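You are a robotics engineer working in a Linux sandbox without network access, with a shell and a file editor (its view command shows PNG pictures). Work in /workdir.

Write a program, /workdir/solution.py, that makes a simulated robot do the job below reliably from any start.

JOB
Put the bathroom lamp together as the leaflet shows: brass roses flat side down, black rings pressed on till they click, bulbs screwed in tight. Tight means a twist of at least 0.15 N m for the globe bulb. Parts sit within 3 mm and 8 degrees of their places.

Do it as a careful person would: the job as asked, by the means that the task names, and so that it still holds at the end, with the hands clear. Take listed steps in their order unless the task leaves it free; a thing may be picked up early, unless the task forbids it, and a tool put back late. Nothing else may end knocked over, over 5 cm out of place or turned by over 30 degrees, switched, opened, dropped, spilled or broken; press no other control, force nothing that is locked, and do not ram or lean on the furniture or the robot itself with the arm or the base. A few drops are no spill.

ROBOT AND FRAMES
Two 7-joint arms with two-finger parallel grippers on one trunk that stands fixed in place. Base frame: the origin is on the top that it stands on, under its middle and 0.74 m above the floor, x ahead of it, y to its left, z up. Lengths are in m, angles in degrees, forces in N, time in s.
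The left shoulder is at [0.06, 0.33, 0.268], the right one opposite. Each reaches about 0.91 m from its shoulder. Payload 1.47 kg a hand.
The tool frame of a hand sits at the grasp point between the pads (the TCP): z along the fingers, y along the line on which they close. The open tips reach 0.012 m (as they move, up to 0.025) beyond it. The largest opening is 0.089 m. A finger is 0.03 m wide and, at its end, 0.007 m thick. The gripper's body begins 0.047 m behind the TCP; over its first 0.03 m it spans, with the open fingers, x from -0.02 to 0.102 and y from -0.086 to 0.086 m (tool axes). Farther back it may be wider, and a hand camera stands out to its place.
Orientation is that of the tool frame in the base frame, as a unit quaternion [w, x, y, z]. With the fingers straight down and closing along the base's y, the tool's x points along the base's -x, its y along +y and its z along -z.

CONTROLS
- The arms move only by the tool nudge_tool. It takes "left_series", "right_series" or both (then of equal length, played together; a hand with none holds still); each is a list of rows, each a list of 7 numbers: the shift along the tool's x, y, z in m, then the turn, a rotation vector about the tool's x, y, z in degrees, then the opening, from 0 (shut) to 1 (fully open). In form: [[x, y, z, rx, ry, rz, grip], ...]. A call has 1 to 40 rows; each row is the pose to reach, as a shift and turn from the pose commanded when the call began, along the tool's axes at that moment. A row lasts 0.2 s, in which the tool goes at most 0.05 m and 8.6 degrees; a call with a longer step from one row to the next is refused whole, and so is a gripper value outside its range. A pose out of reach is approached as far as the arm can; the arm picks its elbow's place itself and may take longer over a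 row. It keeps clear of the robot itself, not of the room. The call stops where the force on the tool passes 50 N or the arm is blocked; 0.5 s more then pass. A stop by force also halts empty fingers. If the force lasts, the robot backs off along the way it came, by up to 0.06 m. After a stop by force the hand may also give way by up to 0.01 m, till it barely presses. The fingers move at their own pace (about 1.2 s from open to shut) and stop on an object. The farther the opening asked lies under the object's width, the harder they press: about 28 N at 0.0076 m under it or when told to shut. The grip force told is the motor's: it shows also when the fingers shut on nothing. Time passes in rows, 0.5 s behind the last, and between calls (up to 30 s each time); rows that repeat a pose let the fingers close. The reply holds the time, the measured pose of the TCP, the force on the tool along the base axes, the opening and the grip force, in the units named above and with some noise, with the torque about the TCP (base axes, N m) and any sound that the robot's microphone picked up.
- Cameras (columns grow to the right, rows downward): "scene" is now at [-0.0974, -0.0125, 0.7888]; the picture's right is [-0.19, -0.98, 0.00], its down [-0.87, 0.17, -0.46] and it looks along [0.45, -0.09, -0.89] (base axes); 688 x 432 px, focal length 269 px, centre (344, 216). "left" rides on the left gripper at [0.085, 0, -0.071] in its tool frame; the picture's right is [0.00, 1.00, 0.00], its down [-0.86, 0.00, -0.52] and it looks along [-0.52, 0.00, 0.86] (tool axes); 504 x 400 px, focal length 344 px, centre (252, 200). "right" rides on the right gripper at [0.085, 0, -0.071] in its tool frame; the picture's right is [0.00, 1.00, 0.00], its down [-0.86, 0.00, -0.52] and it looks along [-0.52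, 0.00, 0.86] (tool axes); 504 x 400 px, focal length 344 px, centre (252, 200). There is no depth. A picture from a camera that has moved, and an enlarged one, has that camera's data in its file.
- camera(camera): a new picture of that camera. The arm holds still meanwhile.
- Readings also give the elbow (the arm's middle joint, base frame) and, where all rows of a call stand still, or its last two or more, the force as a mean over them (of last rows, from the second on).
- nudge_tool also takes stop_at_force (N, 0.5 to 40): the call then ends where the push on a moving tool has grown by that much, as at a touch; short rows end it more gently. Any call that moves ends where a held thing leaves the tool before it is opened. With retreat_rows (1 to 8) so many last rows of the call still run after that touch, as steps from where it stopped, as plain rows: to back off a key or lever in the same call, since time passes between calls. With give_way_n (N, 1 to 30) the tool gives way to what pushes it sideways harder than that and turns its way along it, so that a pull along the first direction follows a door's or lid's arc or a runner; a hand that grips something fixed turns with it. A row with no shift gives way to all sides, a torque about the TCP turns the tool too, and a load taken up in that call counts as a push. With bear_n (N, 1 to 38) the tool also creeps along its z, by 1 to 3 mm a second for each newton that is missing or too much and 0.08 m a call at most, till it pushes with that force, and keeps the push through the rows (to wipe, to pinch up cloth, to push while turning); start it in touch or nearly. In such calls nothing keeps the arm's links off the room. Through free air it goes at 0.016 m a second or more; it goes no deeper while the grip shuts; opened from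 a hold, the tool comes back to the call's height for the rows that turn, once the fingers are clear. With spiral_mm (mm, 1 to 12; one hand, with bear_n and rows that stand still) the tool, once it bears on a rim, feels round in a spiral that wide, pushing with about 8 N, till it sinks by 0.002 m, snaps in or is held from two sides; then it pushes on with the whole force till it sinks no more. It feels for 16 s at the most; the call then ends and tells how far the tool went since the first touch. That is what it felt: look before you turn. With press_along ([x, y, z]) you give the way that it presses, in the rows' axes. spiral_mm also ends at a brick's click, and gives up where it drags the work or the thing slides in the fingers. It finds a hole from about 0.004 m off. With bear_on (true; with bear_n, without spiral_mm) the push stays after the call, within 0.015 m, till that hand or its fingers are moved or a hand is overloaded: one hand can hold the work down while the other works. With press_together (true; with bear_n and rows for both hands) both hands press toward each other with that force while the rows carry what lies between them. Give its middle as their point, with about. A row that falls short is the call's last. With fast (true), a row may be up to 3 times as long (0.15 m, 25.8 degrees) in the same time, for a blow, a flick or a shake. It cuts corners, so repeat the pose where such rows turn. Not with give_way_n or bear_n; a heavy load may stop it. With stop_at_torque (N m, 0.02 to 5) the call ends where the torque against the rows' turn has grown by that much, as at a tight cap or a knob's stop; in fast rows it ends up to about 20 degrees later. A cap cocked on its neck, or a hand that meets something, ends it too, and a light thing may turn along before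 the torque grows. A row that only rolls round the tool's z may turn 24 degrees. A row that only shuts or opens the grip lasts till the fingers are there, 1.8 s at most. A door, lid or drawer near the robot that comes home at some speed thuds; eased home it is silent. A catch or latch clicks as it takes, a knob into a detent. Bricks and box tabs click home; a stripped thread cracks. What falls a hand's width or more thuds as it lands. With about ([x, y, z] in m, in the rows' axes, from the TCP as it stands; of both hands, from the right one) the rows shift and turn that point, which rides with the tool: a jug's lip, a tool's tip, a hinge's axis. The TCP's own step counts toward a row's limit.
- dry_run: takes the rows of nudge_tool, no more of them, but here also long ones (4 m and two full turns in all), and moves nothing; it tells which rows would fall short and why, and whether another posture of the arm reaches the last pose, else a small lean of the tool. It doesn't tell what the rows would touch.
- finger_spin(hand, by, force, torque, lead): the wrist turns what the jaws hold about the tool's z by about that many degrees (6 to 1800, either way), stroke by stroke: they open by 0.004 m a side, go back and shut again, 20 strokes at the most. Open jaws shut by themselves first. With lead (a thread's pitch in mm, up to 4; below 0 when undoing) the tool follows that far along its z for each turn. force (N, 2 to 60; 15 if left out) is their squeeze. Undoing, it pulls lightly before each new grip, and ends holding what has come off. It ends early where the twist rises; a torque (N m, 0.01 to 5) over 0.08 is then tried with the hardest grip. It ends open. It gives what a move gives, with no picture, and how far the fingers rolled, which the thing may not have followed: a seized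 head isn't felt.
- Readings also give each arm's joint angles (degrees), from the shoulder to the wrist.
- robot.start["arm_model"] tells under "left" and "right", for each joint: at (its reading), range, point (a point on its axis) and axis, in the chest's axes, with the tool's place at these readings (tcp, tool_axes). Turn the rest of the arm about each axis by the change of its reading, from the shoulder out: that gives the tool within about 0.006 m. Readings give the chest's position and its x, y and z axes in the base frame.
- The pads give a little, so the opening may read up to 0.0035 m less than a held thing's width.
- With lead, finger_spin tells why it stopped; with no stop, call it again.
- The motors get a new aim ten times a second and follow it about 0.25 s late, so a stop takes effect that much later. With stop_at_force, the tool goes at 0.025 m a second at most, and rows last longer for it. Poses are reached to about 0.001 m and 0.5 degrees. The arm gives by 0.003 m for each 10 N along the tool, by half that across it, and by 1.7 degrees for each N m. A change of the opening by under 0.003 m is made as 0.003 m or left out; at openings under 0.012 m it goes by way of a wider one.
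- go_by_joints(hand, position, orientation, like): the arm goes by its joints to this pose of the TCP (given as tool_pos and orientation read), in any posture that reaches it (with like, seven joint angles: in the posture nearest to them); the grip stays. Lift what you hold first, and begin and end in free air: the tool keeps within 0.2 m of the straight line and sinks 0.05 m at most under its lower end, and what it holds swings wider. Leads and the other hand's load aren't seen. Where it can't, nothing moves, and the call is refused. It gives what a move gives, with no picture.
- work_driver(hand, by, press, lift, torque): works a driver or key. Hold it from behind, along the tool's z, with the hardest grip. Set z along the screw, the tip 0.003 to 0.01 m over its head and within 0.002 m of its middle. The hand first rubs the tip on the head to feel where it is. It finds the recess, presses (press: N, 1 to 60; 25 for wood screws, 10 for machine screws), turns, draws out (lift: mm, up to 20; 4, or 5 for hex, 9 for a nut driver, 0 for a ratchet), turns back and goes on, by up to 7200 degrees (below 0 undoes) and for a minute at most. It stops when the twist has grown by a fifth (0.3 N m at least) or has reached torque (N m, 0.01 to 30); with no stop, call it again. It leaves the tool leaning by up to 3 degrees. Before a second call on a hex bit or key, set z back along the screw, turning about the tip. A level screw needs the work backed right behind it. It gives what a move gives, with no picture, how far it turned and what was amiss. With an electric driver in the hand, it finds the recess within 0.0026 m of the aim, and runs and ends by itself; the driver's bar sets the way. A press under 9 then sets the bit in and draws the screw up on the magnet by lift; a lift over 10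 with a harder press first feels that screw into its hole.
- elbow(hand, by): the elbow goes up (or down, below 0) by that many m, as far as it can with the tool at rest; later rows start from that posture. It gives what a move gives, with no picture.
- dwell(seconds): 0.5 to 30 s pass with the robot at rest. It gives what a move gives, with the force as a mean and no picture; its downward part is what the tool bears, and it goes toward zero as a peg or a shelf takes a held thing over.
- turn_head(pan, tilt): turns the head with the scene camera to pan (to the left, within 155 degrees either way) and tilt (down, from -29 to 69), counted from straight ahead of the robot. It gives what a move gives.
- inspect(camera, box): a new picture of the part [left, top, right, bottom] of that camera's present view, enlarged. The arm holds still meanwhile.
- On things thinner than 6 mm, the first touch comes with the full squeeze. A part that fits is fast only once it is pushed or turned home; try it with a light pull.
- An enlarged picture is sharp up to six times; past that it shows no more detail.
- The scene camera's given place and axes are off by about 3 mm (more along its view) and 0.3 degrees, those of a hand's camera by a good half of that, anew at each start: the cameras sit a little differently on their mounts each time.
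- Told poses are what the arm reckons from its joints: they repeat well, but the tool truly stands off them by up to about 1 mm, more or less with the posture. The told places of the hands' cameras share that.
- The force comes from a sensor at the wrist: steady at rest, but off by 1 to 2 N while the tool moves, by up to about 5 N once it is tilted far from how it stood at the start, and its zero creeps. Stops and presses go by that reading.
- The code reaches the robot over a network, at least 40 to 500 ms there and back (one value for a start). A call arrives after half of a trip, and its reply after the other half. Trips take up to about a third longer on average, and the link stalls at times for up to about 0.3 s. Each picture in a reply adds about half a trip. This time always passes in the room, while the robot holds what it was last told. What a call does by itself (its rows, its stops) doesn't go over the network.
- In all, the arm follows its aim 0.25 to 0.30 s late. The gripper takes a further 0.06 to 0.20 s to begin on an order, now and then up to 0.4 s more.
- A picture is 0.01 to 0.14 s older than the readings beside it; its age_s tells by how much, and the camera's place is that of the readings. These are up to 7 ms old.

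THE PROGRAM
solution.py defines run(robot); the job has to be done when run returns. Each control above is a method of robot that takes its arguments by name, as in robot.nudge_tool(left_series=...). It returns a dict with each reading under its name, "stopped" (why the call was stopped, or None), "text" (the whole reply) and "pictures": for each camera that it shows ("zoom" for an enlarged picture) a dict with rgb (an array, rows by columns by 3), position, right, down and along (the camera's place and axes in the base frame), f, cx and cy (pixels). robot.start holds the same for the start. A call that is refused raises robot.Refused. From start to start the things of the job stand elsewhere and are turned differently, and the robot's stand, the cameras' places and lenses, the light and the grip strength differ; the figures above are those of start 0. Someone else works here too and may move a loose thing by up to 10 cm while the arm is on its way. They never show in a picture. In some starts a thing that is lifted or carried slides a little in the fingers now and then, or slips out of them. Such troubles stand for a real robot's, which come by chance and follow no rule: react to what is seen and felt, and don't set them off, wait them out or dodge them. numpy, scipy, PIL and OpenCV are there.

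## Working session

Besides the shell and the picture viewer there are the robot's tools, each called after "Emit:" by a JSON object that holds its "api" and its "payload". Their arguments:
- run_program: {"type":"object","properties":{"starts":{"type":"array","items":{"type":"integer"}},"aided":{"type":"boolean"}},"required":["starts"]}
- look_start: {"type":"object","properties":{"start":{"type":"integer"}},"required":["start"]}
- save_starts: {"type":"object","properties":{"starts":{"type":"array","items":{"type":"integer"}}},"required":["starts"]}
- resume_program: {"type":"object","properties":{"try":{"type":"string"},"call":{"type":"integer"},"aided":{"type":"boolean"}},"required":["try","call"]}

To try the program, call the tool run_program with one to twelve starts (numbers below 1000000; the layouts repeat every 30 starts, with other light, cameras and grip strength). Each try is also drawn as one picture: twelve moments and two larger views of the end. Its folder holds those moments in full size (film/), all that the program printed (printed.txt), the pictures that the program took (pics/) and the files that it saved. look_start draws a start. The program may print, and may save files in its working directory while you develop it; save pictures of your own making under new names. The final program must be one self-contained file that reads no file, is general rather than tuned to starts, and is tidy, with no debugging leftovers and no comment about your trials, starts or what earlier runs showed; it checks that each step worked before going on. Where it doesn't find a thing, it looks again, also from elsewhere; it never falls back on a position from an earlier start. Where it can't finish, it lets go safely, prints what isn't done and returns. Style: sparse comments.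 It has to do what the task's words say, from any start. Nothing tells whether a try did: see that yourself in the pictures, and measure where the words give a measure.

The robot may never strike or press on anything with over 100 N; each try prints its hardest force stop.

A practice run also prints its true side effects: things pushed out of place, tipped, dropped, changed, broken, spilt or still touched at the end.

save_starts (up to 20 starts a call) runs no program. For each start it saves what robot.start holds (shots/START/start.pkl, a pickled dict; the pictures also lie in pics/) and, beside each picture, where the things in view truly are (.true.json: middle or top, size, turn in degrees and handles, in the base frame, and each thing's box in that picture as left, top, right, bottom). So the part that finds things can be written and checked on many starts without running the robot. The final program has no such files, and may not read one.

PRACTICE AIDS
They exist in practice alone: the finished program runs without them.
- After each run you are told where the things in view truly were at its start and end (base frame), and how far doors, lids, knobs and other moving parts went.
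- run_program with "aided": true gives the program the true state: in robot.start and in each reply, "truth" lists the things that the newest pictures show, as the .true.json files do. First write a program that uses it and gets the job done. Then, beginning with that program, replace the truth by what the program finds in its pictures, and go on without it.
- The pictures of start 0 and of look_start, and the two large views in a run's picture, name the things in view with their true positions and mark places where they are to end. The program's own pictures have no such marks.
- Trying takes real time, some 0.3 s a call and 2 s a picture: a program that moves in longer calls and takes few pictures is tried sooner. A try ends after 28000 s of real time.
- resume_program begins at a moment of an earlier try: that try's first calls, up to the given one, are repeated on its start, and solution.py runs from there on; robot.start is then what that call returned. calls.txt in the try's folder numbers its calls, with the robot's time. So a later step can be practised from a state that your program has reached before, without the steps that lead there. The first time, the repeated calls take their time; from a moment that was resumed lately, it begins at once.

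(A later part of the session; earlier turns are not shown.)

```bash
cd /workdir/dev; ls; wc -l p_*.py; cat build.sh; cat p_job.py
```

```text
V.py
a.png
b.png
build.sh
chk.sh
data.py
e1.py
e10.py
e2.py
e3.py
e4.py
e5.py
e6.py
e7.py
e8.py
e9.py
ed.py
exp_1.py
exp_2.py
exp_3.py
exp_4.py
exp_5.py
exp_a.py
geo.py
harness.py
hold.pkl
layouts.py
lib0.py
m0.png
m12.png
m18.png
m24.png
m30.png
m6.png
mont.py
o.png
o1.png
o1.txt
o2.txt
old
p_arm.py
p_dev.py
p_eyes.py
p_eyes_truth.py
p_head.py
p_job.py
p_kinds.py
p_room.py
p_view.py
rec.pkl
rec.sh
show.py
survey.py
survey.txt
t1.py
t10.py
t11.py
t12.py
t13.py
t14.py
t15.py
t16.py
t17.py
t18.py
t19.py
t2.py
t20.py
t21.py
t22.py
t23.py
t3.py
t4.py
t5.py
t6.py
t7.py
t8.py
t9.py
  208 p_arm.py
   31 p_dev.py
  218 p_eyes.py
   58 p_eyes_truth.py
  144 p_head.py
  580 p_job.py
   58 p_kinds.py
  161 p_room.py
  125 p_view.py
 1583 total
cd /workdir/dev
if [ "$1" = final ]; then cat p_head.py p_kinds.py p_view.py p_arm.py p_room.py p_eyes.py p_job.py | grep -v '#dev$' > ../solution.py
else cat p_head.py p_kinds.py p_view.py p_arm.py p_room.py p_eyes.py p_dev.py p_job.py $1 > ../solution.py; fi
python3 -m pyflakes ../solution.py 2>/dev/null || python3 -c "import ast;ast.parse(open('/workdir/solution.py').read())"


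@dataclass
class Stance:
    """A way to do a step: the poses it goes through, of which only the last may be close to the work."""
    cost: float
    poses: list
    opening: float
    points: np.ndarray
    hold: Hold = None


def camera_over(place, yaw):
    return Pose(np.array([*place[:2], 0.45]), yaw, 20.0).about(CAMERA_MOUNT)


def sighting(pose, socket):
    """The pose moved aside, so that the camera sees the socket past the fingers and what they hold."""
    pose = Pose(pose.pos, pose.yaw, np.clip(pose.lean, -25, 25))
    eye, ray = pose.place(CAMERA_MOUNT), pose.rot @ direction(-13, 0)
    return pose.shifted(socket.at(SOCKET_TOP) - eye - ray * (SOCKET_TOP - eye[2]) / ray[2])


class Mover:
    """Takes the arms from place to place, one at a time, clear of what is in the room."""

    def __init__(self, robot, room):
        self.room = room
        self.arms = [Arm(robot, "left"), Arm(robot, "right")]
        self.active = None
        self.variety, self.dice = 0.0, np.random.default_rng(0)

    def by_distance(self, place):
        return sorted(self.arms, key=lambda arm: apart(arm.shoulder, place))

    def outline(self, arm):
        points = hand_points(arm.opening)
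        return np.vstack([hand_points(arm.hold.width), arm.hold.points()]) if arm.hold else points

    def routes(self, arm, goal):
        """Clear ways to the goal, the low and direct ones first."""
        start, points = arm.pose, self.outline(arm)
        middle = start.towards(goal, 0.5)
        detours = [[]] + [[replace(middle, pos=np.array([x, y, 0.0]))]
                          for x in (0.28, 0.34) for y in (middle.pos[1], 0.22 * arm.side, 0.33 * arm.side)]
        high = max(start.pos[2], goal.pos[2])
        levels = [(start.pos[2], goal.pos[2])] + [(z, z) for z in (high, high + 0.03, high + 0.06, 0.37) if high <= z]
        for first, last in levels:
            for detour in detours:
                path = [start.at_height(first), *(p.at_height(max(first, last)) for p in detour), goal.at_height(last)]
                poses = arm.steps(path, 0.03, 15.0)
                poses = poses[next((k for k, pose in enumerate(poses) if apart(pose.pos, start.pos) > 0.002), 0):]
                folded = min(0.14, arm.wrist_room(start), arm.wrist_room(goal)) - 0.005
                if min(map(arm.wrist_room, poses)) > folded and self.room.gap(poses, points) > 0.008:
                    yield path + [goal]

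    def ranked(self, arm, stances, work=None):
        """The stances that are clear and within the wrist's range, the best first."""
        fit = []
        for stance in stances:
            first, last = stance.poses[0], stance.poses[-1]
            room = min(map(arm.wrist_room, stance.poses))
            turn = arm.side * (first.yaw - arm.bearing(first.pos))
            if room > 0.115 and 10 < turn < 350:
                gap = min(self.room.gap(stance.poses[:-1] or [last], stance.points) - 0.006,
                          self.room.gap([last], stance.points, work))
                if gap > 0.002:
                    stance.cost += (60 * max(0.02 - gap, 0) + 100 * max(0.15 - room, 0) + abs(turn - 130) / 400
                                    + abs(first.yaw - arm.pose.yaw) / 400 + self.variety * self.dice.random())
                    fit.append(stance)
        return sorted(fit, key=lambda stance: stance.cost)

    def approach(self, arm, stances):
        """Goes to the start of the first stance that the arm can carry out; None if there is none."""
        for stance in islice(stances, 40):
            self.use(arm)
            arm.opening = stance.opening
            for path in islice(self.routes(arm, stance.poses[0]), 2):
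                if arm.can_follow(*path, *stance.poses[1:]):
                    p = stance.poses[-1]; note(' stance', arm.name, 'cost', stance.cost, 'angles', p.angles.round(), 'turn', round(arm.side * (p.yaw - arm.bearing(p.pos))), 'wrist', arm.wrist_room(p), 'open', stance.opening, 'via', len(path) - 3, 'z', path[-2].pos[2], 't', arm.reply['clock'])  #dev
                    if not arm.move(*path, rest=1):
                        raise Trouble(f"the {arm.name} arm was stopped on its way")
                    return stance
        return None

    def travel(self, arm, goal):
        for path in islice(self.routes(arm, goal), 12):
            if arm.can_follow(*path):
                if arm.move(*path, rest=1):
                    return
                break
        note(' swinging')  #dev
        arm.move(arm.pose.at_height(max(arm.pose.pos[2], 0.36)))
        if not (arm.swing_to(goal.at_height(0.36)) and arm.move(goal, rest=1)):
            raise Trouble(f"the {arm.name} arm finds no way")

    def park(self, arm):
        self.travel(arm, Pose(np.array([0.27, 0.54 * arm.side, 0.30]), 140.0 * arm.side))
        arm.straighten()

    def use(self, arm):
        if self.active not in (None, arm):
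            self.park(self.active)
        self.active = arm
        return arm

    def look_down_on(self, place):
        """A picture of the table around this place, if an arm can get there."""
        arm = self.by_distance(place)[0]
        stances = [Stance(0, [camera_over(place, yaw)], FULL_OPENING, hand_points(FULL_OPENING))
                   for yaw in arm.yaws(place)]
        return self.approach(arm, self.ranked(arm, stances)) and arm.shoot()


class Job:
    def __init__(self, robot):
        self.robot = robot
        self.room = Room()
        self.eyes = Eyes(self.room)
        self.mover = Mover(robot, self.room)
        self.spot = None
        self.faults = []

    @property
    def clicked(self):
        return any(arm.snapped for arm in self.mover.arms)

    def survey(self):
        left, right = self.mover.arms
        for arm in (left, right):
            x, y, _ = arm.pose.pos
            arm.move(Pose(np.array([min(x, 0.4), y, 0.36]), 0.0 if abs(arm.pose.yaw) < 180 else arm.pose.yaw))
        shots = []
        for arm in (left, right):
            arm.swing_to(camera_over((0.32, 0.25 * arm.side), 90.0 * arm.side))
            shots.append(arm.shoot())
        left.move(Pose(np.array([0.27, 0.54, 0.36]), 140.0))
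        self.mover.use(right)
        for x, y, yaw in (0.28, 0, 0), (0.2, 0, 0), (0.34, 0, -90), (0.25, -0.12, -45), (0.25, 0.12, 0):
            right.move(camera_over((x, y), yaw), rest=1)
            shots.append(right.shoot())
            views = [shot.view() for shot in shots]
            if (self.room.leaflet or self.eyes.find_leaflet(views)) and self.eyes.find_sockets(views):
                break
        else:
            raise Trouble("the lamp bar and its leaflet weren't found")
        for arm in (right, left):
            if not any(self.calibrate(arm, self.room.sockets[k]) for k in (1, 0, 2)):
                arm.mount_error = np.zeros(3)
        for place in (None, (0.3, 0.38), (0.3, -0.38), (0.36, 0.3), (0.36, -0.3)):
            shots += filter(None, [place and self.mover.look_down_on(np.array([*place, 0]))])
            if self.eyes.find_trays([shot.view() for shot in shots]):
                break
        note('trays', [(t.centre.round(3), t.half, round(t.heading)) for t in self.room.trays])  #dev
        for shot in shots:
            self.eyes.scan(shot)
        for tray, kinds in zip(sorted(self.room.trays, key=lambda tray: -tray.centre[1]), (KINDS[:2], KINDS[2:])):
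            if not all(map(self.enough, kinds)) and (shot := self.mover.look_down_on(tray.centre)):
                self.eyes.scan(shot)

    def calibrate(self, arm, socket):
        stances = []
        for yaw in arm.yaws(socket.place)[:14]:
            over = Pose(socket.at(0.135), yaw)
            poses = [sighting(over, socket), over, *(replace(over, yaw=yaw + arm.side * turn) for turn in (45, 90, 135, 180))]
            stances.append(Stance(0, poses, FULL_OPENING, hand_points(FULL_OPENING)))
        stance = self.mover.approach(arm, self.mover.ranked(arm, stances))
        if not stance:
            return False
        arm.mount_error = np.zeros(3)
        shots = [arm.move(stance.poses[k], rest=1) and arm.shoot() for k in (0, 1, -1)]
        return all(shots) and self.eyes.calibrate(shots, socket)

    def enough(self, kind):
        return sum(map(self.room.credible, self.room.loose(kind))) >= len(self.room.wanting(kind))

    def search(self, kind, near):
        """Looks over the table, from this place outward, till enough parts of the kind are found."""
        near = np.array([np.clip(near[0], 0.2, 0.45), np.clip(near[1], -0.5, 0.5), 0])
        places = sorted(grid([0.2, 0.42], [-0.48, -0.18, 0.18, 0.48], [0]), key=lambda place: apart(place, near))
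        shots = []
        for place in [near, *places]:
            if shot := self.mover.look_down_on(place):
                shots.append(shot)
                self.eyes.find_trays([shot.view()])
                self.eyes.scan(shot, kind)
                if self.enough(kind):
                    return
        for shot in shots:
            if len(kind.tilts) > 2 and not self.enough(kind):
                self.eyes.scan(shot, kind, rests=3)

    def grasp(self, part, yaw, lean, margin):
        """The stance that takes the part as deep between the fingers as the floor allows, or None."""
        kind = part.kind
        if part.lying and kind is not BULB:
            yaw += (heading_of(part.axis) - yaw + 45) % 90 - 45
        _, across, along = part.axis @ Pose(UP, yaw, lean).rot
        width = kind.width_across(across)
        cant = 0.0 if part.lying or kind is BULB else np.degrees(np.arctan(-across / along))
        points = hand_points(width + margin, width)
        for offset in (0.0, -0.009 * np.sign(lean)):
            pose = Pose(part.waist, yaw, lean, cant).about([offset, 0, tip_reach(width) - kind.depth])
            rise = max(self.room.lift_needed(pose.place(points)), 0)
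            if not rise:
                break
        pose = pose.shifted(rise * UP)
        hold = Hold(kind, (part.foot - pose.pos) @ pose.rot, part.axis @ pose.rot, pose)
        if kind is SLEEVE and hold.axis[2] > 0:
            hold.foot, hold.axis = hold.foot + kind.height * hold.axis, -hold.axis
        bite = tip_reach(width) - hold.waist[2]
        least_bite = 0.004 if kind is BULB else -0.008 if width == kind.height else 0.0005
        if bite < least_bite or kind is BULB and abs(hold.axis[1]) > 0.65:
            return None
        slant, foot_hidden = min(hold.slant, 180 - hold.slant), kind is BULB and part.lying and hold.axis[0] > 0
        cost = (abs(lean) + abs(cant)) / 12 + slant / 20 + max(slant - 45, 0) / 8 + 4 * abs(hold.axis[1])
        cost += 3 * (1 - bite / kind.depth) + 0.015 / margin + 3 * foot_hidden
        return Stance(cost, [pose.shifted(0.09 * UP), pose], width + margin, points, hold)

    def grasps(self, arm, part, socket):
        """The ways to take the part, the best first; with a socket, only those that lead onto it."""
        yaws = arm.yaws(part.waist)
        if part.lying and part.kind is not BULB:
            yaws = heading_of(part.axis) + 90 * np.arange(-4, 5)
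        stances = [self.grasp(part, yaw, lean, margin) for yaw in yaws
                   for lean in (0, -15, 15, -25, 25, 35, 45) for margin in (0.016, 0.007)]
        work = part if part in self.room.parts else socket
        return (stance for stance in self.mover.ranked(arm, filter(None, stances), work)
                if not socket or stance.hold.slant > 150 or self.insertions(arm, stance.hold, socket))

    def insertions(self, arm, hold, socket):
        kind, stances = hold.kind, []
        hand = hand_points(hold.width + 0.014, hold.width)
        points = np.vstack([hand, hold.points()])
        for yaw in arm.yaws(socket.place):
            above, seated = (hold.pose(socket.at(z), yaw) for z in (SOCKET_TOP + 0.03, kind.seat))
            rise = max(self.room.lift_needed(seated.place(hand), socket.blocks) - 0.001, 0)
            if kind.seat + rise < kind.engaged - 0.002 and hold.slant < 76:
                poses = [sighting(above, socket), above, seated.shifted(rise * UP)]
                stances.append(Stance(100 * rise, poses, arm.opening, points))
        return self.mover.ranked(arm, stances, socket)

    def fetch(self, kind, socket):
        """Picks up a loose part of this kind, and tells with which arm."""
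        parts = sorted(self.room.loose(kind), key=lambda part: (not self.room.credible(part), -part.foot[0]))
        if arm := self.pick_up(parts, socket):
            return arm
        awkward = [part for part in parts if part.lying or apart(part.waist, socket.place) < 0.1]
        if arm := self.pick_up(sorted(awkward, key=lambda part: apart(part.waist, socket.place)), None):
            self.spot = self.room.free_place(arm.side) + (self.spot[2] - self.room.floor(self.spot)) * UP
            self.put_down(arm)
            raise Trouble(f"a {kind.name} had to be moved to where it can be taken properly")
        raise Missing(f"no {kind.name} was found within reach")

    def pick_up(self, parts, socket):
        for part in parts:
            for arm in self.mover.by_distance(part.waist):
                if stance := self.mover.approach(arm, self.grasps(arm, part, socket)):
                    self.grab(arm, *self.aim_at(arm, part, stance, socket))
                    self.lift(arm)
                    arm.straighten()
                    return arm
        return None

    def aim_at(self, arm, part, stance, socket):
        """Looks at the part from close by, and takes another stance if it lies otherwise than was thought."""
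        for _ in range(4):
            seen = self.eyes.examine(arm.shoot(), part)
            self.room.parts.remove(part)
            if not seen:
                self.eyes.phantoms.append(part)
                raise Trouble(f"a {part.kind.name} is no longer where it was")
< truncated lines 365-384 >
...e('  gripped', arm.read('width'), arm.read('grip_force'), arm.read('ft_force'))  #dev
        if not arm.grips(stance.hold):
            arm.grip(stance.opening)
            raise Trouble(f"the fingers missed a {kind.name}")
        self.room.parts = [other for other in self.room.parts if other is not part]
        arm.hold = stance.hold

    def lift(self, arm):
        hold, pose = arm.hold, arm.pose
        lift = max(0.1 - pose.place(hold.points())[:, 2].min(), 0.04)
        if not (arm.move(pose.shifted(0.02 * UP), step=0.01) and arm.move(pose.shifted(lift * UP)) and arm.grips(hold)):
            raise Trouble(f"a {hold.kind.name} wasn't lifted")

    def turn_over(self, giver):
        """Passes a part that lay upside down to the other hand, which takes it from below."""
        hold, kind = giver.hold, giver.hold.kind
        taker = next(arm for arm in self.mover.arms if arm is not giver)
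        middle, width = np.array([0.32, 0.0, 0.27]), hold.width
        offer = Pose(middle, 90.0 * giver.side, 90 - np.degrees(np.arcsin(hold.axis[0]))).about(hold.foot)
        ready = Pose(middle + [0, 0.28 * taker.side, 0], 180.0 * taker.side)
        rest = Pose(middle + [0, 0.28 * giver.side, 0], offer.yaw)
        foot = (tip_reach(width) + 0.001) * UP
        try:
            self.mover.travel(giver, rest)
            if not (giver.move(replace(offer, pos=rest.pos), offer, rest=1) and giver.grips(hold)
                    and self.eyes.check_hold(giver.shoot(), hold)):
                raise Trouble(f"a {kind.name} was lost while it was turned over")
            pos, rot = giver.measured()
            grasp = Pose(pos + rot @ hold.foot, ready.yaw, 0.0, -90.0 * taker.side).about(foot)
            taker.opening = width + 0.016
            self.mover.travel(taker, ready)
            if not (taker.move(replace(grasp, pos=ready.pos), grasp.shifted([0, 0.04 * taker.side, 0]), rest=1)
                    and taker.move(grasp, step=0.01, rest=1, stop_at_force=8)):
                raise Trouble("the hands didn't meet")
            taker.grip(width - kind.squeeze)
            if not taker.grips(hold):
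                taker.grip(width + 0.016)
                raise Trouble(f"the other hand missed a {kind.name}")
            giver.grip(width + 0.016)
            giver.hold, taker.hold = None, Hold(kind, foot, -UP, Pose(UP, 0.0))
        finally:
            for arm, pose in sorted([(giver, rest), (taker, ready)], key=lambda pair: bool(pair[0].hold)):
                if abs(arm.pose.lean) + abs(arm.pose.cant) > 45:
                    arm.move(replace(arm.pose, pos=pose.pos), pose)
                if arm is taker and not arm.hold:
                    self.mover.park(arm)
        self.mover.use(taker)
        return taker

    def carry_to(self, arm, socket):
        """Brings the held part beside the socket and sights both; tells with which arm, and in which stance."""
        kind, surveyed = arm.hold.kind, False
        for _ in range(5):
            if arm.hold.flipped:
                arm = self.turn_over(arm)
            stance = self.mover.approach(arm, self.insertions(arm, arm.hold, socket))
            if not stance:
                raise Trouble(f"the {arm.name} arm can't bring a {kind.name} to its socket")
            shot, axis = arm.shoot(), arm.hold.axis
            if not (arm.grips(arm.hold) and self.eyes.check_hold(shot, arm.hold)):
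                raise Trouble(f"a {kind.name} doesn't sit in the fingers")
            score, place = self.eyes.sight(shot.view(), socket)
            note('  socket', score, place - socket.place, dev_socket(place))  #dev
            if score > 0.45:
                socket.place = place
            if score <= 0.45 and not surveyed:
                self.find_bar_again(arm)
                surveyed = True
            elif arm.hold.axis @ axis > 0.97:
                return arm, stance
        raise Trouble(f"a {kind.name} keeps turning in the fingers")

    def find_bar_again(self, arm):
        views = []
        for x in (0.29, 0.2, 0.36):
            self.mover.travel(arm, camera_over((x, 0.0), 0.0))
            held = [arm.pose.place(arm.hold.points())] if arm.hold else []
            views.append(arm.shoot().view(held))
            if self.eyes.find_sockets(views):
                return
        raise Trouble("the lamp bar is no longer found")

    def foot_height(self, arm):
        pos, rot = arm.measured()
        return (pos + rot @ arm.hold.foot)[2]

    def insert(self, arm, socket, stance, offset):
        """Lowers the held part onto the socket by feel; tells whether it went on, or has left the fingers there."""
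        hold, kind, yaw = arm.hold, arm.hold.kind, stance.poses[0].yaw
        rim, seated = (hold.pose(socket.at(z) + offset * direction(90, yaw), yaw)
                       for z in (SOCKET_TOP + 0.008, kind.seat - 0.001))
        hand = seated.place(hand_points(hold.width + 0.014, hold.width))
        lowest = seated.pos[2] + max(self.room.lift_needed(hand, socket.blocks) - 0.002,
                                     self.room.lift_needed(hand) + 0.001, 0)
        if not arm.move(rim.shifted(0.022 * UP), rim, step=0.02, rest=2):
            return not arm.loaded
        idle, height, stalls = arm.read("ft_force"), np.inf, 0
        while stalls < 4:
            if arm.move(arm.pose.at_height(lowest), step=0.003, rest=1, stop_at_force=6 + stalls) or not arm.loaded:
                note('  inserted', self.foot_height(arm) - kind.seat, arm.read('ft_force'))  #dev
                return True
            last, height = height, self.foot_height(arm)
            stalls += last - height < 0.001
            note('  push', stalls, height - kind.seat, arm.pose.pos - rim.pos, arm.read('ft_force') - idle, arm.snapped)  #dev
            if height < kind.engaged and (stalls or height < kind.seat + 0.004 or kind in (RING, BULB)):
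                return True
            arm.move(arm.pose.shifted(np.clip(0.0003 * (arm.read("ft_force") - idle), -0.001, 0.001) * [1, 1, 0]))
        arm.move(arm.pose.at_height(rim.pos[2] + 0.022), step=0.01)
        return False

    def let_go(self, arm):
        arm.grip(arm.hold.width + 0.014)
        arm.hold = None

    def look_at(self, arm, socket, kind):
        """Rises clear, and tells how a part of this kind sits on the socket. A second look is from another side."""
        top = max(SOCKET_TOP, kind.seat + kind.height)
        arm.move(arm.pose.at_height(max(top + 0.06, arm.pose.pos[2])), rest=1)
        over = abs(arm.pose.lean) < 30 and apart(arm.pose.pos, socket.place) < 0.03 and arm.pose.pos[2] < top + 0.1
        for turn in ((None, 60) if over else (0, 60)):
            if turn is not None:
                self.stand_over(arm, socket.at(top + 0.02), FULL_OPENING, socket, turn)
            if part := self.eyes.part_on(arm.shoot(), socket, kind):
                return part
        return None

    def stand_over(self, arm, place, opening, socket, turn=0):
        """Goes above the place with the fingers straight down, if it can after such a turn; gives the pose there."""
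        stances = [Stance(3 * (abs(pose.yaw - arm.pose.yaw) < turn), [pose.shifted(0.05 * UP), pose], opening,
                          hand_points(opening)) for pose in (Pose(place, yaw) for yaw in arm.yaws(place))]
        stance = self.mover.approach(arm, self.mover.ranked(arm, stances, socket))
        if not stance:
            raise Trouble(f"the {arm.name} arm can't get over a socket")
        return stance.poses[-1]

    def press_ring(self, arm, socket):
        """Presses on the ring with both fingertips, harder step by step, till it clicks."""
        touch = self.stand_over(arm, socket.at(RING.seat + RING.height + tip_reach(0.022)), 0.022, socket)
        arm.move(touch.shifted(0.008 * UP), rest=3)
        idle = arm.read("ft_force")[2]
        arm.move(touch.shifted(-0.004 * UP), step=0.003, stop_at_force=6)
        for _ in range(12):
            push = arm.read("ft_force")[2] - idle
            note('  press', push, arm.measured()[0] - touch.pos, arm.snapped)  #dev
            if self.clicked or push > 46:
                break
            arm.move(arm.pose.shifted(-np.clip((48 - push) / 4000, 0.001, 0.003) * UP), rest=1)
        arm.move(touch.shifted(0.02 * UP))
        return self.clicked

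    def screw_bulb(self, arm):
        """Turns the bulb that is between the fingers till it is tight."""
        arm.hold = None
        for _ in range(3):
            stop = arm.spin(by=720, force=15, torque=0.3, lead=THREAD_PITCH)
            note('  spin', stop, arm.reply.get('fingers rolled'), arm.pose.pos, [l for l in arm.reply['text'].split('\n') if 'heard' in l])  #dev
            if stop:
                return "torque" in stop
        return False

    def secure(self, arm, socket, part, jammed):
        """Works a part that is on its socket home; tells whether it is fast now."""
        if part.kind is RING:
            return self.press_ring(arm, socket)
        place = socket.at(part.foot[2] + BULB.waist - BULB.depth + tip_reach(2 * BULB.radius))
        pose = self.stand_over(arm, place, 0.065, socket)
        if not arm.move(pose, step=0.02, rest=1, stop_at_force=8):
            return False
        if jammed:
            arm.spin(by=-270, force=25, torque=0.5, lead=-THREAD_PITCH)
        return self.screw_bulb(arm)

    def take_off(self, arm, part, socket):
        """Takes a part that doesn't go home back into the hand, unless it holds fast against a light pull."""
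        stance = self.mover.approach(arm, self.grasps(arm, part, socket))
        if not stance:
            raise Trouble(f"a {part.kind.name} hangs askew on its socket")
        self.grab(arm, part, stance)
        pose = arm.pose
        if part.kind in (RING, BULB) and not arm.move(pose.shifted(0.008 * UP), step=0.002, rest=2, stop_at_force=4):
            arm.move(pose)
            self.let_go(arm)
        else:
            self.lift(arm)

    def mount(self, arm, socket, offset):
        """Puts the held part on the socket; tells with which arm, and whether it needs no more work."""
        kind = arm.hold.kind
        arm, stance = self.carry_to(arm, socket)
        if not self.insert(arm, socket, stance, offset):
            return arm, False
        if kind is BULB and arm.grips(arm.hold) and arm.hold.slant < 1.5 and abs(arm.hold.waist[0]) < 0.0015:
            return arm, self.screw_bulb(arm)
        self.let_go(arm)
        return arm, kind in (ROSE, SLEEVE) or kind is RING and self.clicked

    def fit(self, kind, socket, again):
        """One go at getting a part of this kind onto the socket, seated and fast."""
        arm, fast = self.mover.active, kind in (ROSE, SLEEVE)
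        near = arm.pose.pos
        may_be_on = apart(near, socket.place) < 0.1 if again else not self.enough(kind)
        part = may_be_on and self.look_at(arm, socket, kind)
        if not part:
            if again or not any(map(self.room.credible, self.room.loose(kind))):
                self.search(kind, near)
            arm = self.fetch(kind, socket)
        offsets, worked = iter((0, 0.002, -0.002, 0, 0.0035, -0.0035)), 0
        for _ in range(9):
            if arm.hold:
                (arm, fast), worked = self.mount(arm, socket, next(offsets, 0)), 0
            elif fast and part.seated:
                return
            elif kind in (RING, BULB) and part.foot[2] < kind.engaged + 0.002 and worked < 2 + fast:
                fast, worked = self.secure(arm, socket, part, fast), worked + 1
            else:
                self.take_off(arm, part, socket)
                fast = kind is RING and not arm.hold
            if not arm.hold and not (part := self.look_at(arm, socket, kind)):
                raise Trouble(f"a {kind.name} didn't stay on its socket")
        raise Trouble(f"a {kind.name} doesn't go home")

    def put_down(self, arm):
        """Sets the held part down where it was taken from, the way it lay."""
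        hold = arm.hold
        poses = [Pose(self.spot, yaw, hold.taken.lean, hold.taken.cant).about(hold.waist) for yaw in arm.yaws(self.spot)]
        stances = [Stance(0, [pose.shifted(0.09 * UP), pose], arm.opening, self.mover.outline(arm)) for pose in poses]
        stance = self.mover.approach(arm, self.mover.ranked(arm, stances))
        if stance:
            pose = stance.poses[-1]
            arm.move(pose.shifted(0.03 * UP))
            arm.move(pose.shifted(-0.01 * UP), step=0.005, stop_at_force=5)
        else:
            arm.move(arm.pose.at_height(0.02), step=0.005, stop_at_force=5)
        self.let_go(arm)

    def clear_hands(self):
        for arm in self.mover.arms:
            arm.hold = arm.hold if arm.loaded else None
            if arm.pose.pos[2] < 0.16:
                arm.move(arm.pose.at_height(0.16), step=0.02)
            if arm.hold:
                self.put_down(arm)
                arm.move(arm.pose.at_height(0.16), step=0.02)

    def complete(self, kind, socket):
        """Tries till the part is on, each time after a new look and in a somewhat different way."""
        attempt = 0
        for arm in self.mover.arms:
            arm.snapped = False
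        while attempt < 9:
            self.mover.variety = 0.4 * max(attempt - 1, 0)
            try:
                self.clear_hands()
                self.fit(kind, socket, attempt > 0)
                socket.fitted.append(kind)
                self.room.parts = [part for part in self.room.parts if self.room.wanting(part.kind)]
                return
            except (Trouble, self.robot.Refused) as trouble:
                note('TROUBLE', trouble, 't', self.mover.active.reply['clock'], self.mover.active.pose.pos)  #dev
                attempt += 5 if isinstance(trouble, Missing) else 1
                fault = f"the {kind.name} on the socket at {np.round(socket.place[:2], 2)}, and what goes on it: {trouble}"
        self.faults.append(fault)

    def assemble(self):
        self.survey()
        for count, kind in enumerate(KINDS):
            shoulder = self.mover.arms[int(kind in (RING, BULB))].shoulder
            for socket in sorted(self.room.sockets, key=lambda socket: -apart(socket.place, shoulder)):
                if len(socket.fitted) == count:
                    note(kind.name.upper(), socket.place, 't', self.mover.active.reply['clock'])  #dev
                    self.complete(kind, socket)

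    def withdraw(self):
        self.clear_hands()
        if self.room.sockets and self.room.leaflet:
            self.mover.park(self.mover.active)


def run(robot):
    job = Job(robot)
    JOB.append(job)  #dev
    for step, title in ((job.assemble, "the lamp"), (job.withdraw, "drawing the hands back")):
        try:
            step()
        except (Trouble, robot.Refused) as trouble:
            job.faults.append(f"{title}: {trouble}")
    for fault in job.faults:
        print("Not done:", fault)
    note('END', job.faults, job.mover.active.reply['clock'])  #dev
```

```bash
cd /workdir/dev; sed -n 232,268p p_job.py; cat p_head.py p_kinds.py p_room.py
```

```text
        kind, stances = hold.kind, []
        hand = hand_points(hold.width + 0.014, hold.width)
        points = np.vstack([hand, hold.points()])
        for yaw in arm.yaws(socket.place):
            above, seated = (hold.pose(socket.at(z), yaw) for z in (SOCKET_TOP + 0.03, kind.seat))
            rise = max(self.room.lift_needed(seated.place(hand), socket.blocks) - 0.001, 0)
            if kind.seat + rise < kind.engaged - 0.002 and hold.slant < 76:
                poses = [sighting(above, socket), above, seated.shifted(rise * UP)]
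                stances.append(Stance(100 * rise, poses, arm.opening, points))
        return self.mover.ranked(arm, stances, socket)

    def fetch(self, kind, socket):
        """Picks up a loose part of this kind, and tells with which arm."""
        parts = sorted(self.room.loose(kind), key=lambda part: (not self.room.credible(part), -part.foot[0]))
        if arm := self.pick_up(parts, socket):
            return arm
        awkward = [part for part in parts if part.lying or apart(part.waist, socket.place) < 0.1]
        if arm := self.pick_up(sorted(awkward, key=lambda part: apart(part.waist, socket.place)), None):
            self.spot = self.room.free_place(arm.side) + (self.spot[2] - self.room.floor(self.spot)) * UP
            self.put_down(arm)
            raise Trouble(f"a {kind.name} had to be moved to where it can be taken properly")
        raise Missing(f"no {kind.name} was found within reach")

    def pick_up(self, parts, socket):
        for part in parts:
            for arm in self.mover.by_distance(part.waist):
                if stance := self.mover.approach(arm, self.grasps(arm, part, socket)):
                    self.grab(arm, *self.aim_at(arm, part, stance, socket))
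                    self.lift(arm)
                    arm.straighten()
                    return arm
        return None

    def aim_at(self, arm, part, stance, socket):
        """Looks at the part from close by, and takes another stance if it lies otherwise than was thought."""
        for _ in range(4):
            seen = self.eyes.examine(arm.shoot(), part)
"""Assembles the bathroom lamp in the leaflet's order: roses, sleeves, locking rings, bulbs.

Everything is located with the hand cameras, by fitting the outlines of the round parts.
"""
from dataclasses import dataclass, field, replace
from functools import cached_property, lru_cache
from itertools import islice

import cv2
import numpy as np
from scipy.optimize import minimize
from scipy.spatial.transform import Rotation

UP = np.array([0.0, 0.0, 1.0])
LEVEL = np.eye(3)[:2]
FULL_OPENING = 0.0888
SHOULDER = np.array([0.06, 0.33, 0.268])
CAMERA_MOUNT = np.array([0.085, 0.0, -0.071])
TRAY_FLOOR, TRAY_RIM, CUP_TOP, BAR_TOP, SOCKET_TOP = 0.005, 0.011, 0.021, 0.024, 0.070
TRAY_HALF, BAR_HALF, SOCKET_PITCH = np.array([0.14, 0.095]), np.array([0.165, 0.038]), 0.110
THREAD_PITCH = 2.8
LEAFLET_HALF, LEAFLET_HEIGHT, LEAFLET_DEPTH = 0.21, 0.265, 0.135


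class Trouble(Exception):
    pass


class Missing(Trouble):
    pass


def unit(vector):
    return vector / (np.linalg.norm(vector, axis=-1, keepdims=True) + 1e-12)


def turn_about(axis, degrees):
    return Rotation.from_euler(axis, degrees, degrees=True).as_matrix()


def direction(tilt, heading):
    return turn_about("z", heading) @ turn_about("y", tilt) @ UP


def tilt_of(axis):
    return np.degrees(np.arccos(np.clip(axis[2], -1, 1)))


def heading_of(vector):
    return np.degrees(np.arctan2(vector[1], vector[0]))


def frame_along(axis):
    return turn_about("z", heading_of(axis)) @ turn_about("y", tilt_of(axis))


def apart(a, b):
    return np.linalg.norm(a[..., :2] - b[..., :2], axis=-1)


def grid(*axes):
    return np.stack(np.meshgrid(*axes, indexing="ij"), -1).reshape(-1, len(axes))


def patch(reach, step):
    return grid(*[np.arange(-reach, reach + 1e-6, step)] * 2, [0.0])


class Solid:
    """A body of revolution, given by its section: (radius, height) in mm, counter-clockwise."""

    def __init__(self, section, creases, ribs=0.0):
        self.section, self.ribs = np.array(section) / 1000, np.array([ribs, 0]) / 1000
        self.creases = np.array([point in creases for point in section])
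        self.radius, self.height = self.section.max(0)
        self.raster = np.zeros((400, 140), np.uint8)
        cv2.fillPoly(self.raster, [np.round(self.section * 4000).astype(np.int32) + 4], 1)
        self.raster = cv2.erode(self.raster, np.ones((3, 3)))
        inner = grid(*[np.arange(-0.0255, 0.026, 0.003)] * 2, np.arange(0.002, self.height, self.height / 7))
        self.body = inner[self.contains(inner)]

    def standing_height(self, axis):
        """How high the foot is when the solid rests on a floor with its axis this way."""
        return np.max(self.section @ [np.hypot(*axis[:2]), -axis[2]])

    def placed(self, foot, axis):
        """Points all through the solid."""
        return foot + self.body @ frame_along(axis).T

    def contains(self, points):
        r, z = np.hypot(points[..., 0], points[..., 1]), points[..., 2]
        return self.raster[np.clip(z * 4000 + 4.5, 0, 399).astype(int), np.clip(r * 4000 + 4.5, 0, 139).astype(int)] > 0

    def edges(self, foot, axis, eye, screens=()):
        """Points and tangents of the edges seen from the eye. Screens are (solid, height) on the same axis."""
        height = (eye - foot) @ axis
        out = eye - foot - height * axis
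        distance = np.linalg.norm(out) + 1e-9
        frame = np.array([out / distance, np.cross(axis, out / distance), axis])
        r, z = self.section.T
        run = np.roll(self.section, -1, 0) - self.section
        nr, nz = run[:, 1], -run[:, 0]

        angles = (np.arange(48) + 0.5) * np.pi / 24
        faces = nr * (distance * np.cos(angles)[:, None] - r) + nz * (height - z) > 0
        before = np.roll(faces, 1, 1)
        convex = np.roll(run[:, 0], 1) * run[:, 1] > np.roll(run[:, 1], 1) * run[:, 0]
        spaced = np.arange(48)[:, None] % np.ceil(0.014 / (r + 1e-6)) == 0
        a, k = np.nonzero((((faces != before) & convex) | (faces & before & self.creases)) & spaced & (r > 0))
        cos, sin = np.cos(angles[a]), np.sin(angles[a])
        points, tangents = [np.c_[r[k] * cos, r[k] * sin, z[k]]], [np.c_[-sin, cos, 0 * cos]]

        for k in np.nonzero(nr > 0)[0]:
            cos = (nr[k] * r[k] + nz[k] * (z[k] - height)) / (nr[k] * distance)
            if abs(cos) < 1:
                length = np.linalg.norm(run[k]) * distance / np.hypot(distance, height)
                count = round(length / 0.0025)
                along = self.section[k] + self.ribs + (np.arange(count)[:, None] + 0.5) / max(count, 1) * run[k]
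                for sin in np.sqrt(1 - cos ** 2) * np.array([1, -1]):
                    spread = np.array([[cos, sin, 0], [0, 0, 1]])
                    points.append(along @ spread)
                    tangents.append(np.tile(unit(run[k]) @ spread, (count, 1)))

        points, tangents = np.vstack(points), np.vstack(tangents)
        to_eye = unit([distance, 0, height] - points)
        rays = points + np.arange(0.001, 0.07, 0.002)[:, None, None] * to_eye
        hidden = np.any([solid.contains(rays - rise * UP).any(0) for solid, rise in ((self, 0), *screens)], 0)
        seen = ~hidden & (np.abs((tangents * to_eye).sum(1)) < 0.92)
        return foot + points[seen] @ frame, tangents[seen] @ frame


class Panel:
    """A flat face with straight edges, given by its corners. Its axis is level and tells how it is turned."""

    def __init__(self, *corners):
        sides = [np.linspace(a, b, int(np.linalg.norm(np.subtract(a, b)) / 0.008))
                 for a, b in zip(corners, corners[1:] + corners[:1])]
        self.corners = np.array(corners)
        self.points = np.vstack([side[1:-1] for side in sides])
        self.tangents = np.vstack([unit(side[2:] - side[:-2]) for side in sides])

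    def edges(self, foot, axis, *_):
        frame = np.array([axis, np.cross(UP, axis), UP])
        return foot + self.points @ frame, self.tangents @ frame


BAR = Panel(*[(*BAR_HALF * signs, BAR_TOP) for signs in ((-1, -1), (1, -1), (1, 1), (-1, 1))])
LEAFLET = Panel((0, -LEAFLET_HALF, 0), (0, LEAFLET_HALF, 0),
                (LEAFLET_DEPTH, LEAFLET_HALF, LEAFLET_HEIGHT), (LEAFLET_DEPTH, -LEAFLET_HALF, LEAFLET_HEIGHT))
SOCKET = Solid([(0, 0), (13.5, 0), (13.5, 44.5), (12, 46), (9.25, 46), (7.5, 43), (7.5, 20), (0, 20)],
               creases=[(9.25, 46)])
GLOBE = [(22.6 * np.cos(a), 57.5 + 22.6 * np.sin(a)) for a in np.radians(np.linspace(-30, 90, 9))]


@dataclass(frozen=True, eq=False)
class Kind:
    name: str
    solid: Solid
    seat: float         # height of its foot on the lamp
    engaged: float      # height of its foot below which it is safely on the socket
    waist: float        # where it is gripped, above its foot
    depth: float        # how far the fingertips should reach past the waist
    squeeze: float
    tilts: tuple        # in which it can come to rest, the likeliest first
    red: tuple          # range of its red level
    blueness: tuple     # range of its blue over its red

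    @property
    def radius(self):
        return self.solid.radius

    @property
    def height(self):
        return self.solid.height

    def width_across(self, cosine):
        """Its width between the fingers, given how nearly its axis lies along the line on which they close."""
        return self.height if abs(cosine) > 0.9 and self is not BULB else 2 * self.radius

    def rests(self, count):
        """Its axis in the likeliest ways to lie."""
        headings = range(0, 180 if self is SLEEVE else 360, 12)
        return [direction(tilt, heading) for tilt in self.tilts[:count] for heading in (headings if tilt % 180 else [0])]


ROSE = Kind("rose", Solid([(15.6, 0), (26.7, 0), (26.7, 7.3), (26.3, 9.1), (25.1, 10.9), (23.4, 12.2), (20.5, 13),
                           (14.25, 13), (14.3, 2.1)], creases=[(15.6, 0), (26.7, 0), (14.25, 13)]),
            seat=0.024, engaged=0.045, waist=0.005, depth=0.0075, squeeze=0.009,
            tilts=(0, 180, 90), red=(80, 270), blueness=(0.0, 0.72))
SLEEVE = Kind("sleeve", Solid([(15.5, 0), (19.1, 0), (19.1, 26), (15.5, 26)],
                              creases=[(15.5, 0), (19.1, 0), (19.1, 26), (15.5, 26)], ribs=0.7),
              seat=0.037, engaged=0.055, waist=0.013, depth=0.009, squeeze=0.0085,
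              tilts=(0, 90), red=(90, 270), blueness=(0.55, 1.15))
RING = Kind("ring", Solid([(15.5, 0), (20, 0), (20, 9.5), (19.1, 10.3), (11.2, 10.3), (10.8, 5.5), (14.5, 4.5)],
                          creases=[(15.5, 0), (20, 0), (19.1, 10.3), (11.2, 10.3)]),
            seat=0.064, engaged=0.0675, waist=0.005, depth=0.0045, squeeze=0.008,
            tilts=(0, 180, 90), red=(0, 160), blueness=(0.65, 1.33))
BULB = Kind("bulb", Solid([(0, 0), (3.4, 0), (6.8, 1.7), (6.8, 19.2), (10.5, 29), (15, 38), *GLOBE],
                          creases=[(6.8, 19.2)]),
            seat=0.0505, engaged=0.063, waist=0.0575, depth=0.0156, squeeze=0.005,
            tilts=(0, 74.5, 90), red=(150, 270), blueness=(0.74, 1.28))
KINDS = (ROSE, SLEEVE, RING, BULB)


@dataclass(eq=False)
class Block:
    """An upright prism over a rectangle with rounded corners; a hollow one is only its wall."""
    centre: np.ndarray
    top: float
    rounding: float = 0.0
    half: tuple = (0.0, 0.0)
    heading: float = 0.0
    hollow: bool = False

    def beside(self, points):
        cos, sin = np.cos(np.radians(self.heading)), np.sin(np.radians(self.heading))
        x, y = points[..., 0] - self.centre[0], points[..., 1] - self.centre[1]
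        x, y = np.abs(x * cos + y * sin) - self.half[0], np.abs(y * cos - x * sin) - self.half[1]
        out = np.hypot(np.maximum(x, 0), np.maximum(y, 0)) - self.rounding
        return np.maximum(out, -0.005 - np.maximum(x, y)) if self.hollow else out

    def distance(self, points):
        return np.hypot(np.maximum(self.beside(points), 0), np.maximum(points[:, 2] - self.top, 0)).min()


@dataclass(eq=False)
class Part:
    kind: Kind
    foot: np.ndarray
    axis: np.ndarray
    score: float = 0.0

    @property
    def waist(self):
        return self.foot + self.kind.waist * self.axis

    @property
    def lying(self):
        return abs(self.axis[2]) < 0.6

    @property
    def seated(self):
        slack = 0.004 if self.kind is BULB else 0.006
        return self.foot[2] < self.kind.seat + slack and tilt_of(self.axis) < 7

    @cached_property
    def block(self):
        radius, height, level = self.kind.radius, self.kind.height, np.hypot(*self.axis[:2])
        return Block(self.foot + height / 2 * self.axis, self.foot[2] + self.kind.solid.standing_height(-self.axis),
                     radius * abs(self.axis[2]), (height / 2 * level, radius * level), heading_of(self.axis))

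    def overlaps(self, other):
        middles = [(part.waist, part.block.centre) for part in (self, other)]
        least = 0.04 if self.kind is other.kind is BULB else 0.022
        return any(apart(a, b) < least for a in middles[0] for b in middles[1])


@dataclass(eq=False)
class Socket:
    place: np.ndarray
    fitted: list = field(default_factory=list)

    def at(self, height):
        return np.array([*self.place[:2], height])

    @property
    def stack(self):
        return [(SOCKET, BAR_TOP)] + [(kind.solid, kind.seat) for kind in self.fitted]

    @property
    def blocks(self):
        return [Block(self.place, height + solid.height, solid.radius) for solid, height in self.stack]

    def screens(self, solid, height):
        return [(other, level - height) for other, level in self.stack if other is not solid]

    @property
    def landmark(self):
        """What shows the socket's place best: the ring and the bulb hide the socket itself."""
        return self.stack[-1 if RING in self.fitted else 0]


@dataclass(eq=False)
class Hold:
    """A part in the hand: its foot and axis in the tool frame, and the pose in which it was taken."""
    kind: Kind
    foot: np.ndarray
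    axis: np.ndarray
    taken: Pose

    @property
    def waist(self):
        return self.foot + self.kind.waist * self.axis

    @property
    def width(self):
        return self.kind.width_across(self.axis[1])

    @property
    def slant(self):
        return tilt_of(-self.axis)

    @property
    def flipped(self):
        return self.slant > 130

    def pose(self, foot, yaw):
        """The tool's pose that stands the part upright at this place."""
        x, y, z = self.axis
        return Pose(foot, yaw, np.degrees(np.arcsin(x)), np.degrees(np.arctan2(-y, -z))).about(self.foot)

    def points(self):
        rims = [(r * np.cos(a), r * np.sin(a), z) for r, z in self.kind.solid.section for a in np.arange(12) * np.pi / 6]
        return self.foot + np.array(rims) @ frame_along(self.axis).T


class Room:
    """What is known to stand on the table."""

    def __init__(self):
        self.parts, self.sockets, self.trays, self.cups = [], [], [], []
        self.bar = self.leaflet = None

    def loose(self, kind):
        return [part for part in self.parts if part.kind is kind]

    def credible(self, part):
        """Outside the trays a part has to be seen well, as the bar's reflections can pass for one."""
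        return part.score > 0.62 or self.floor(part.waist) == TRAY_FLOOR

    def wanting(self, kind):
        return [socket for socket in self.sockets if kind not in socket.fitted]

    def floor(self, place):
        blocks = [*self.trays, self.bar, *(Block(socket.place, SOCKET_TOP, 0.012) for socket in self.sockets)]
        return max((block.top for block in blocks if block.beside(place) <= 0), default=0.0)

    def free_place(self, side):
        """The flat place on this side that lies farthest from all things."""
        places = grid(np.arange(0.24, 0.41, 0.02), side * np.arange(0.1, 0.47, 0.02), [0.0])
        places += np.outer([self.floor(place) for place in places], UP)
        flat = [place for place in places if self.lift_needed(place + patch(0.03, 0.004)) < 0.002]
        return max(flat or places, key=lambda place: self.gap([Pose(place, 0.0)], -0.02 * UP[None]))

    def lift_needed(self, points, blocks=()):
        """How far these points have to rise to clear the low things, and the given ones, under them."""
        points = points[points[:, 2] < points[:, 2].min() + 0.06]
        rims = [replace(tray, top=TRAY_RIM, hollow=True) for tray in self.trays]
        tops = [np.where(block.beside(points) < 0.002, block.top, 0.0)
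                for block in (*self.trays, *rims, *self.cups, self.bar, *blocks)]
        return np.max(np.max(tops, 0) + 0.001 - points[:, 2])

    def gap(self, poses, points, ignore=None):
        """The least distance between these tool points and the parts, the sockets or the leaflet."""
        points = np.vstack([pose.place(points) for pose in poses])
        blocks = [part.block for part in self.parts if part is not ignore and self.credible(part)]
        blocks += [block for socket in self.sockets if socket is not ignore for block in socket.blocks]
        foot, heading = self.leaflet
        behind, aside, z = ((points - foot) @ turn_about("z", heading)).T
        face = (z * LEAFLET_DEPTH - behind * LEAFLET_HEIGHT) / np.hypot(LEAFLET_DEPTH, LEAFLET_HEIGHT)
        leaflet = np.max([face, np.abs(aside) - LEAFLET_HALF, z - LEAFLET_HEIGHT, behind - 0.2], 0).min()
        low = points[z < max(z.min(), 0.16) + 0.001]
        return min(leaflet - 0.004, *(block.distance(low) for block in blocks))
```

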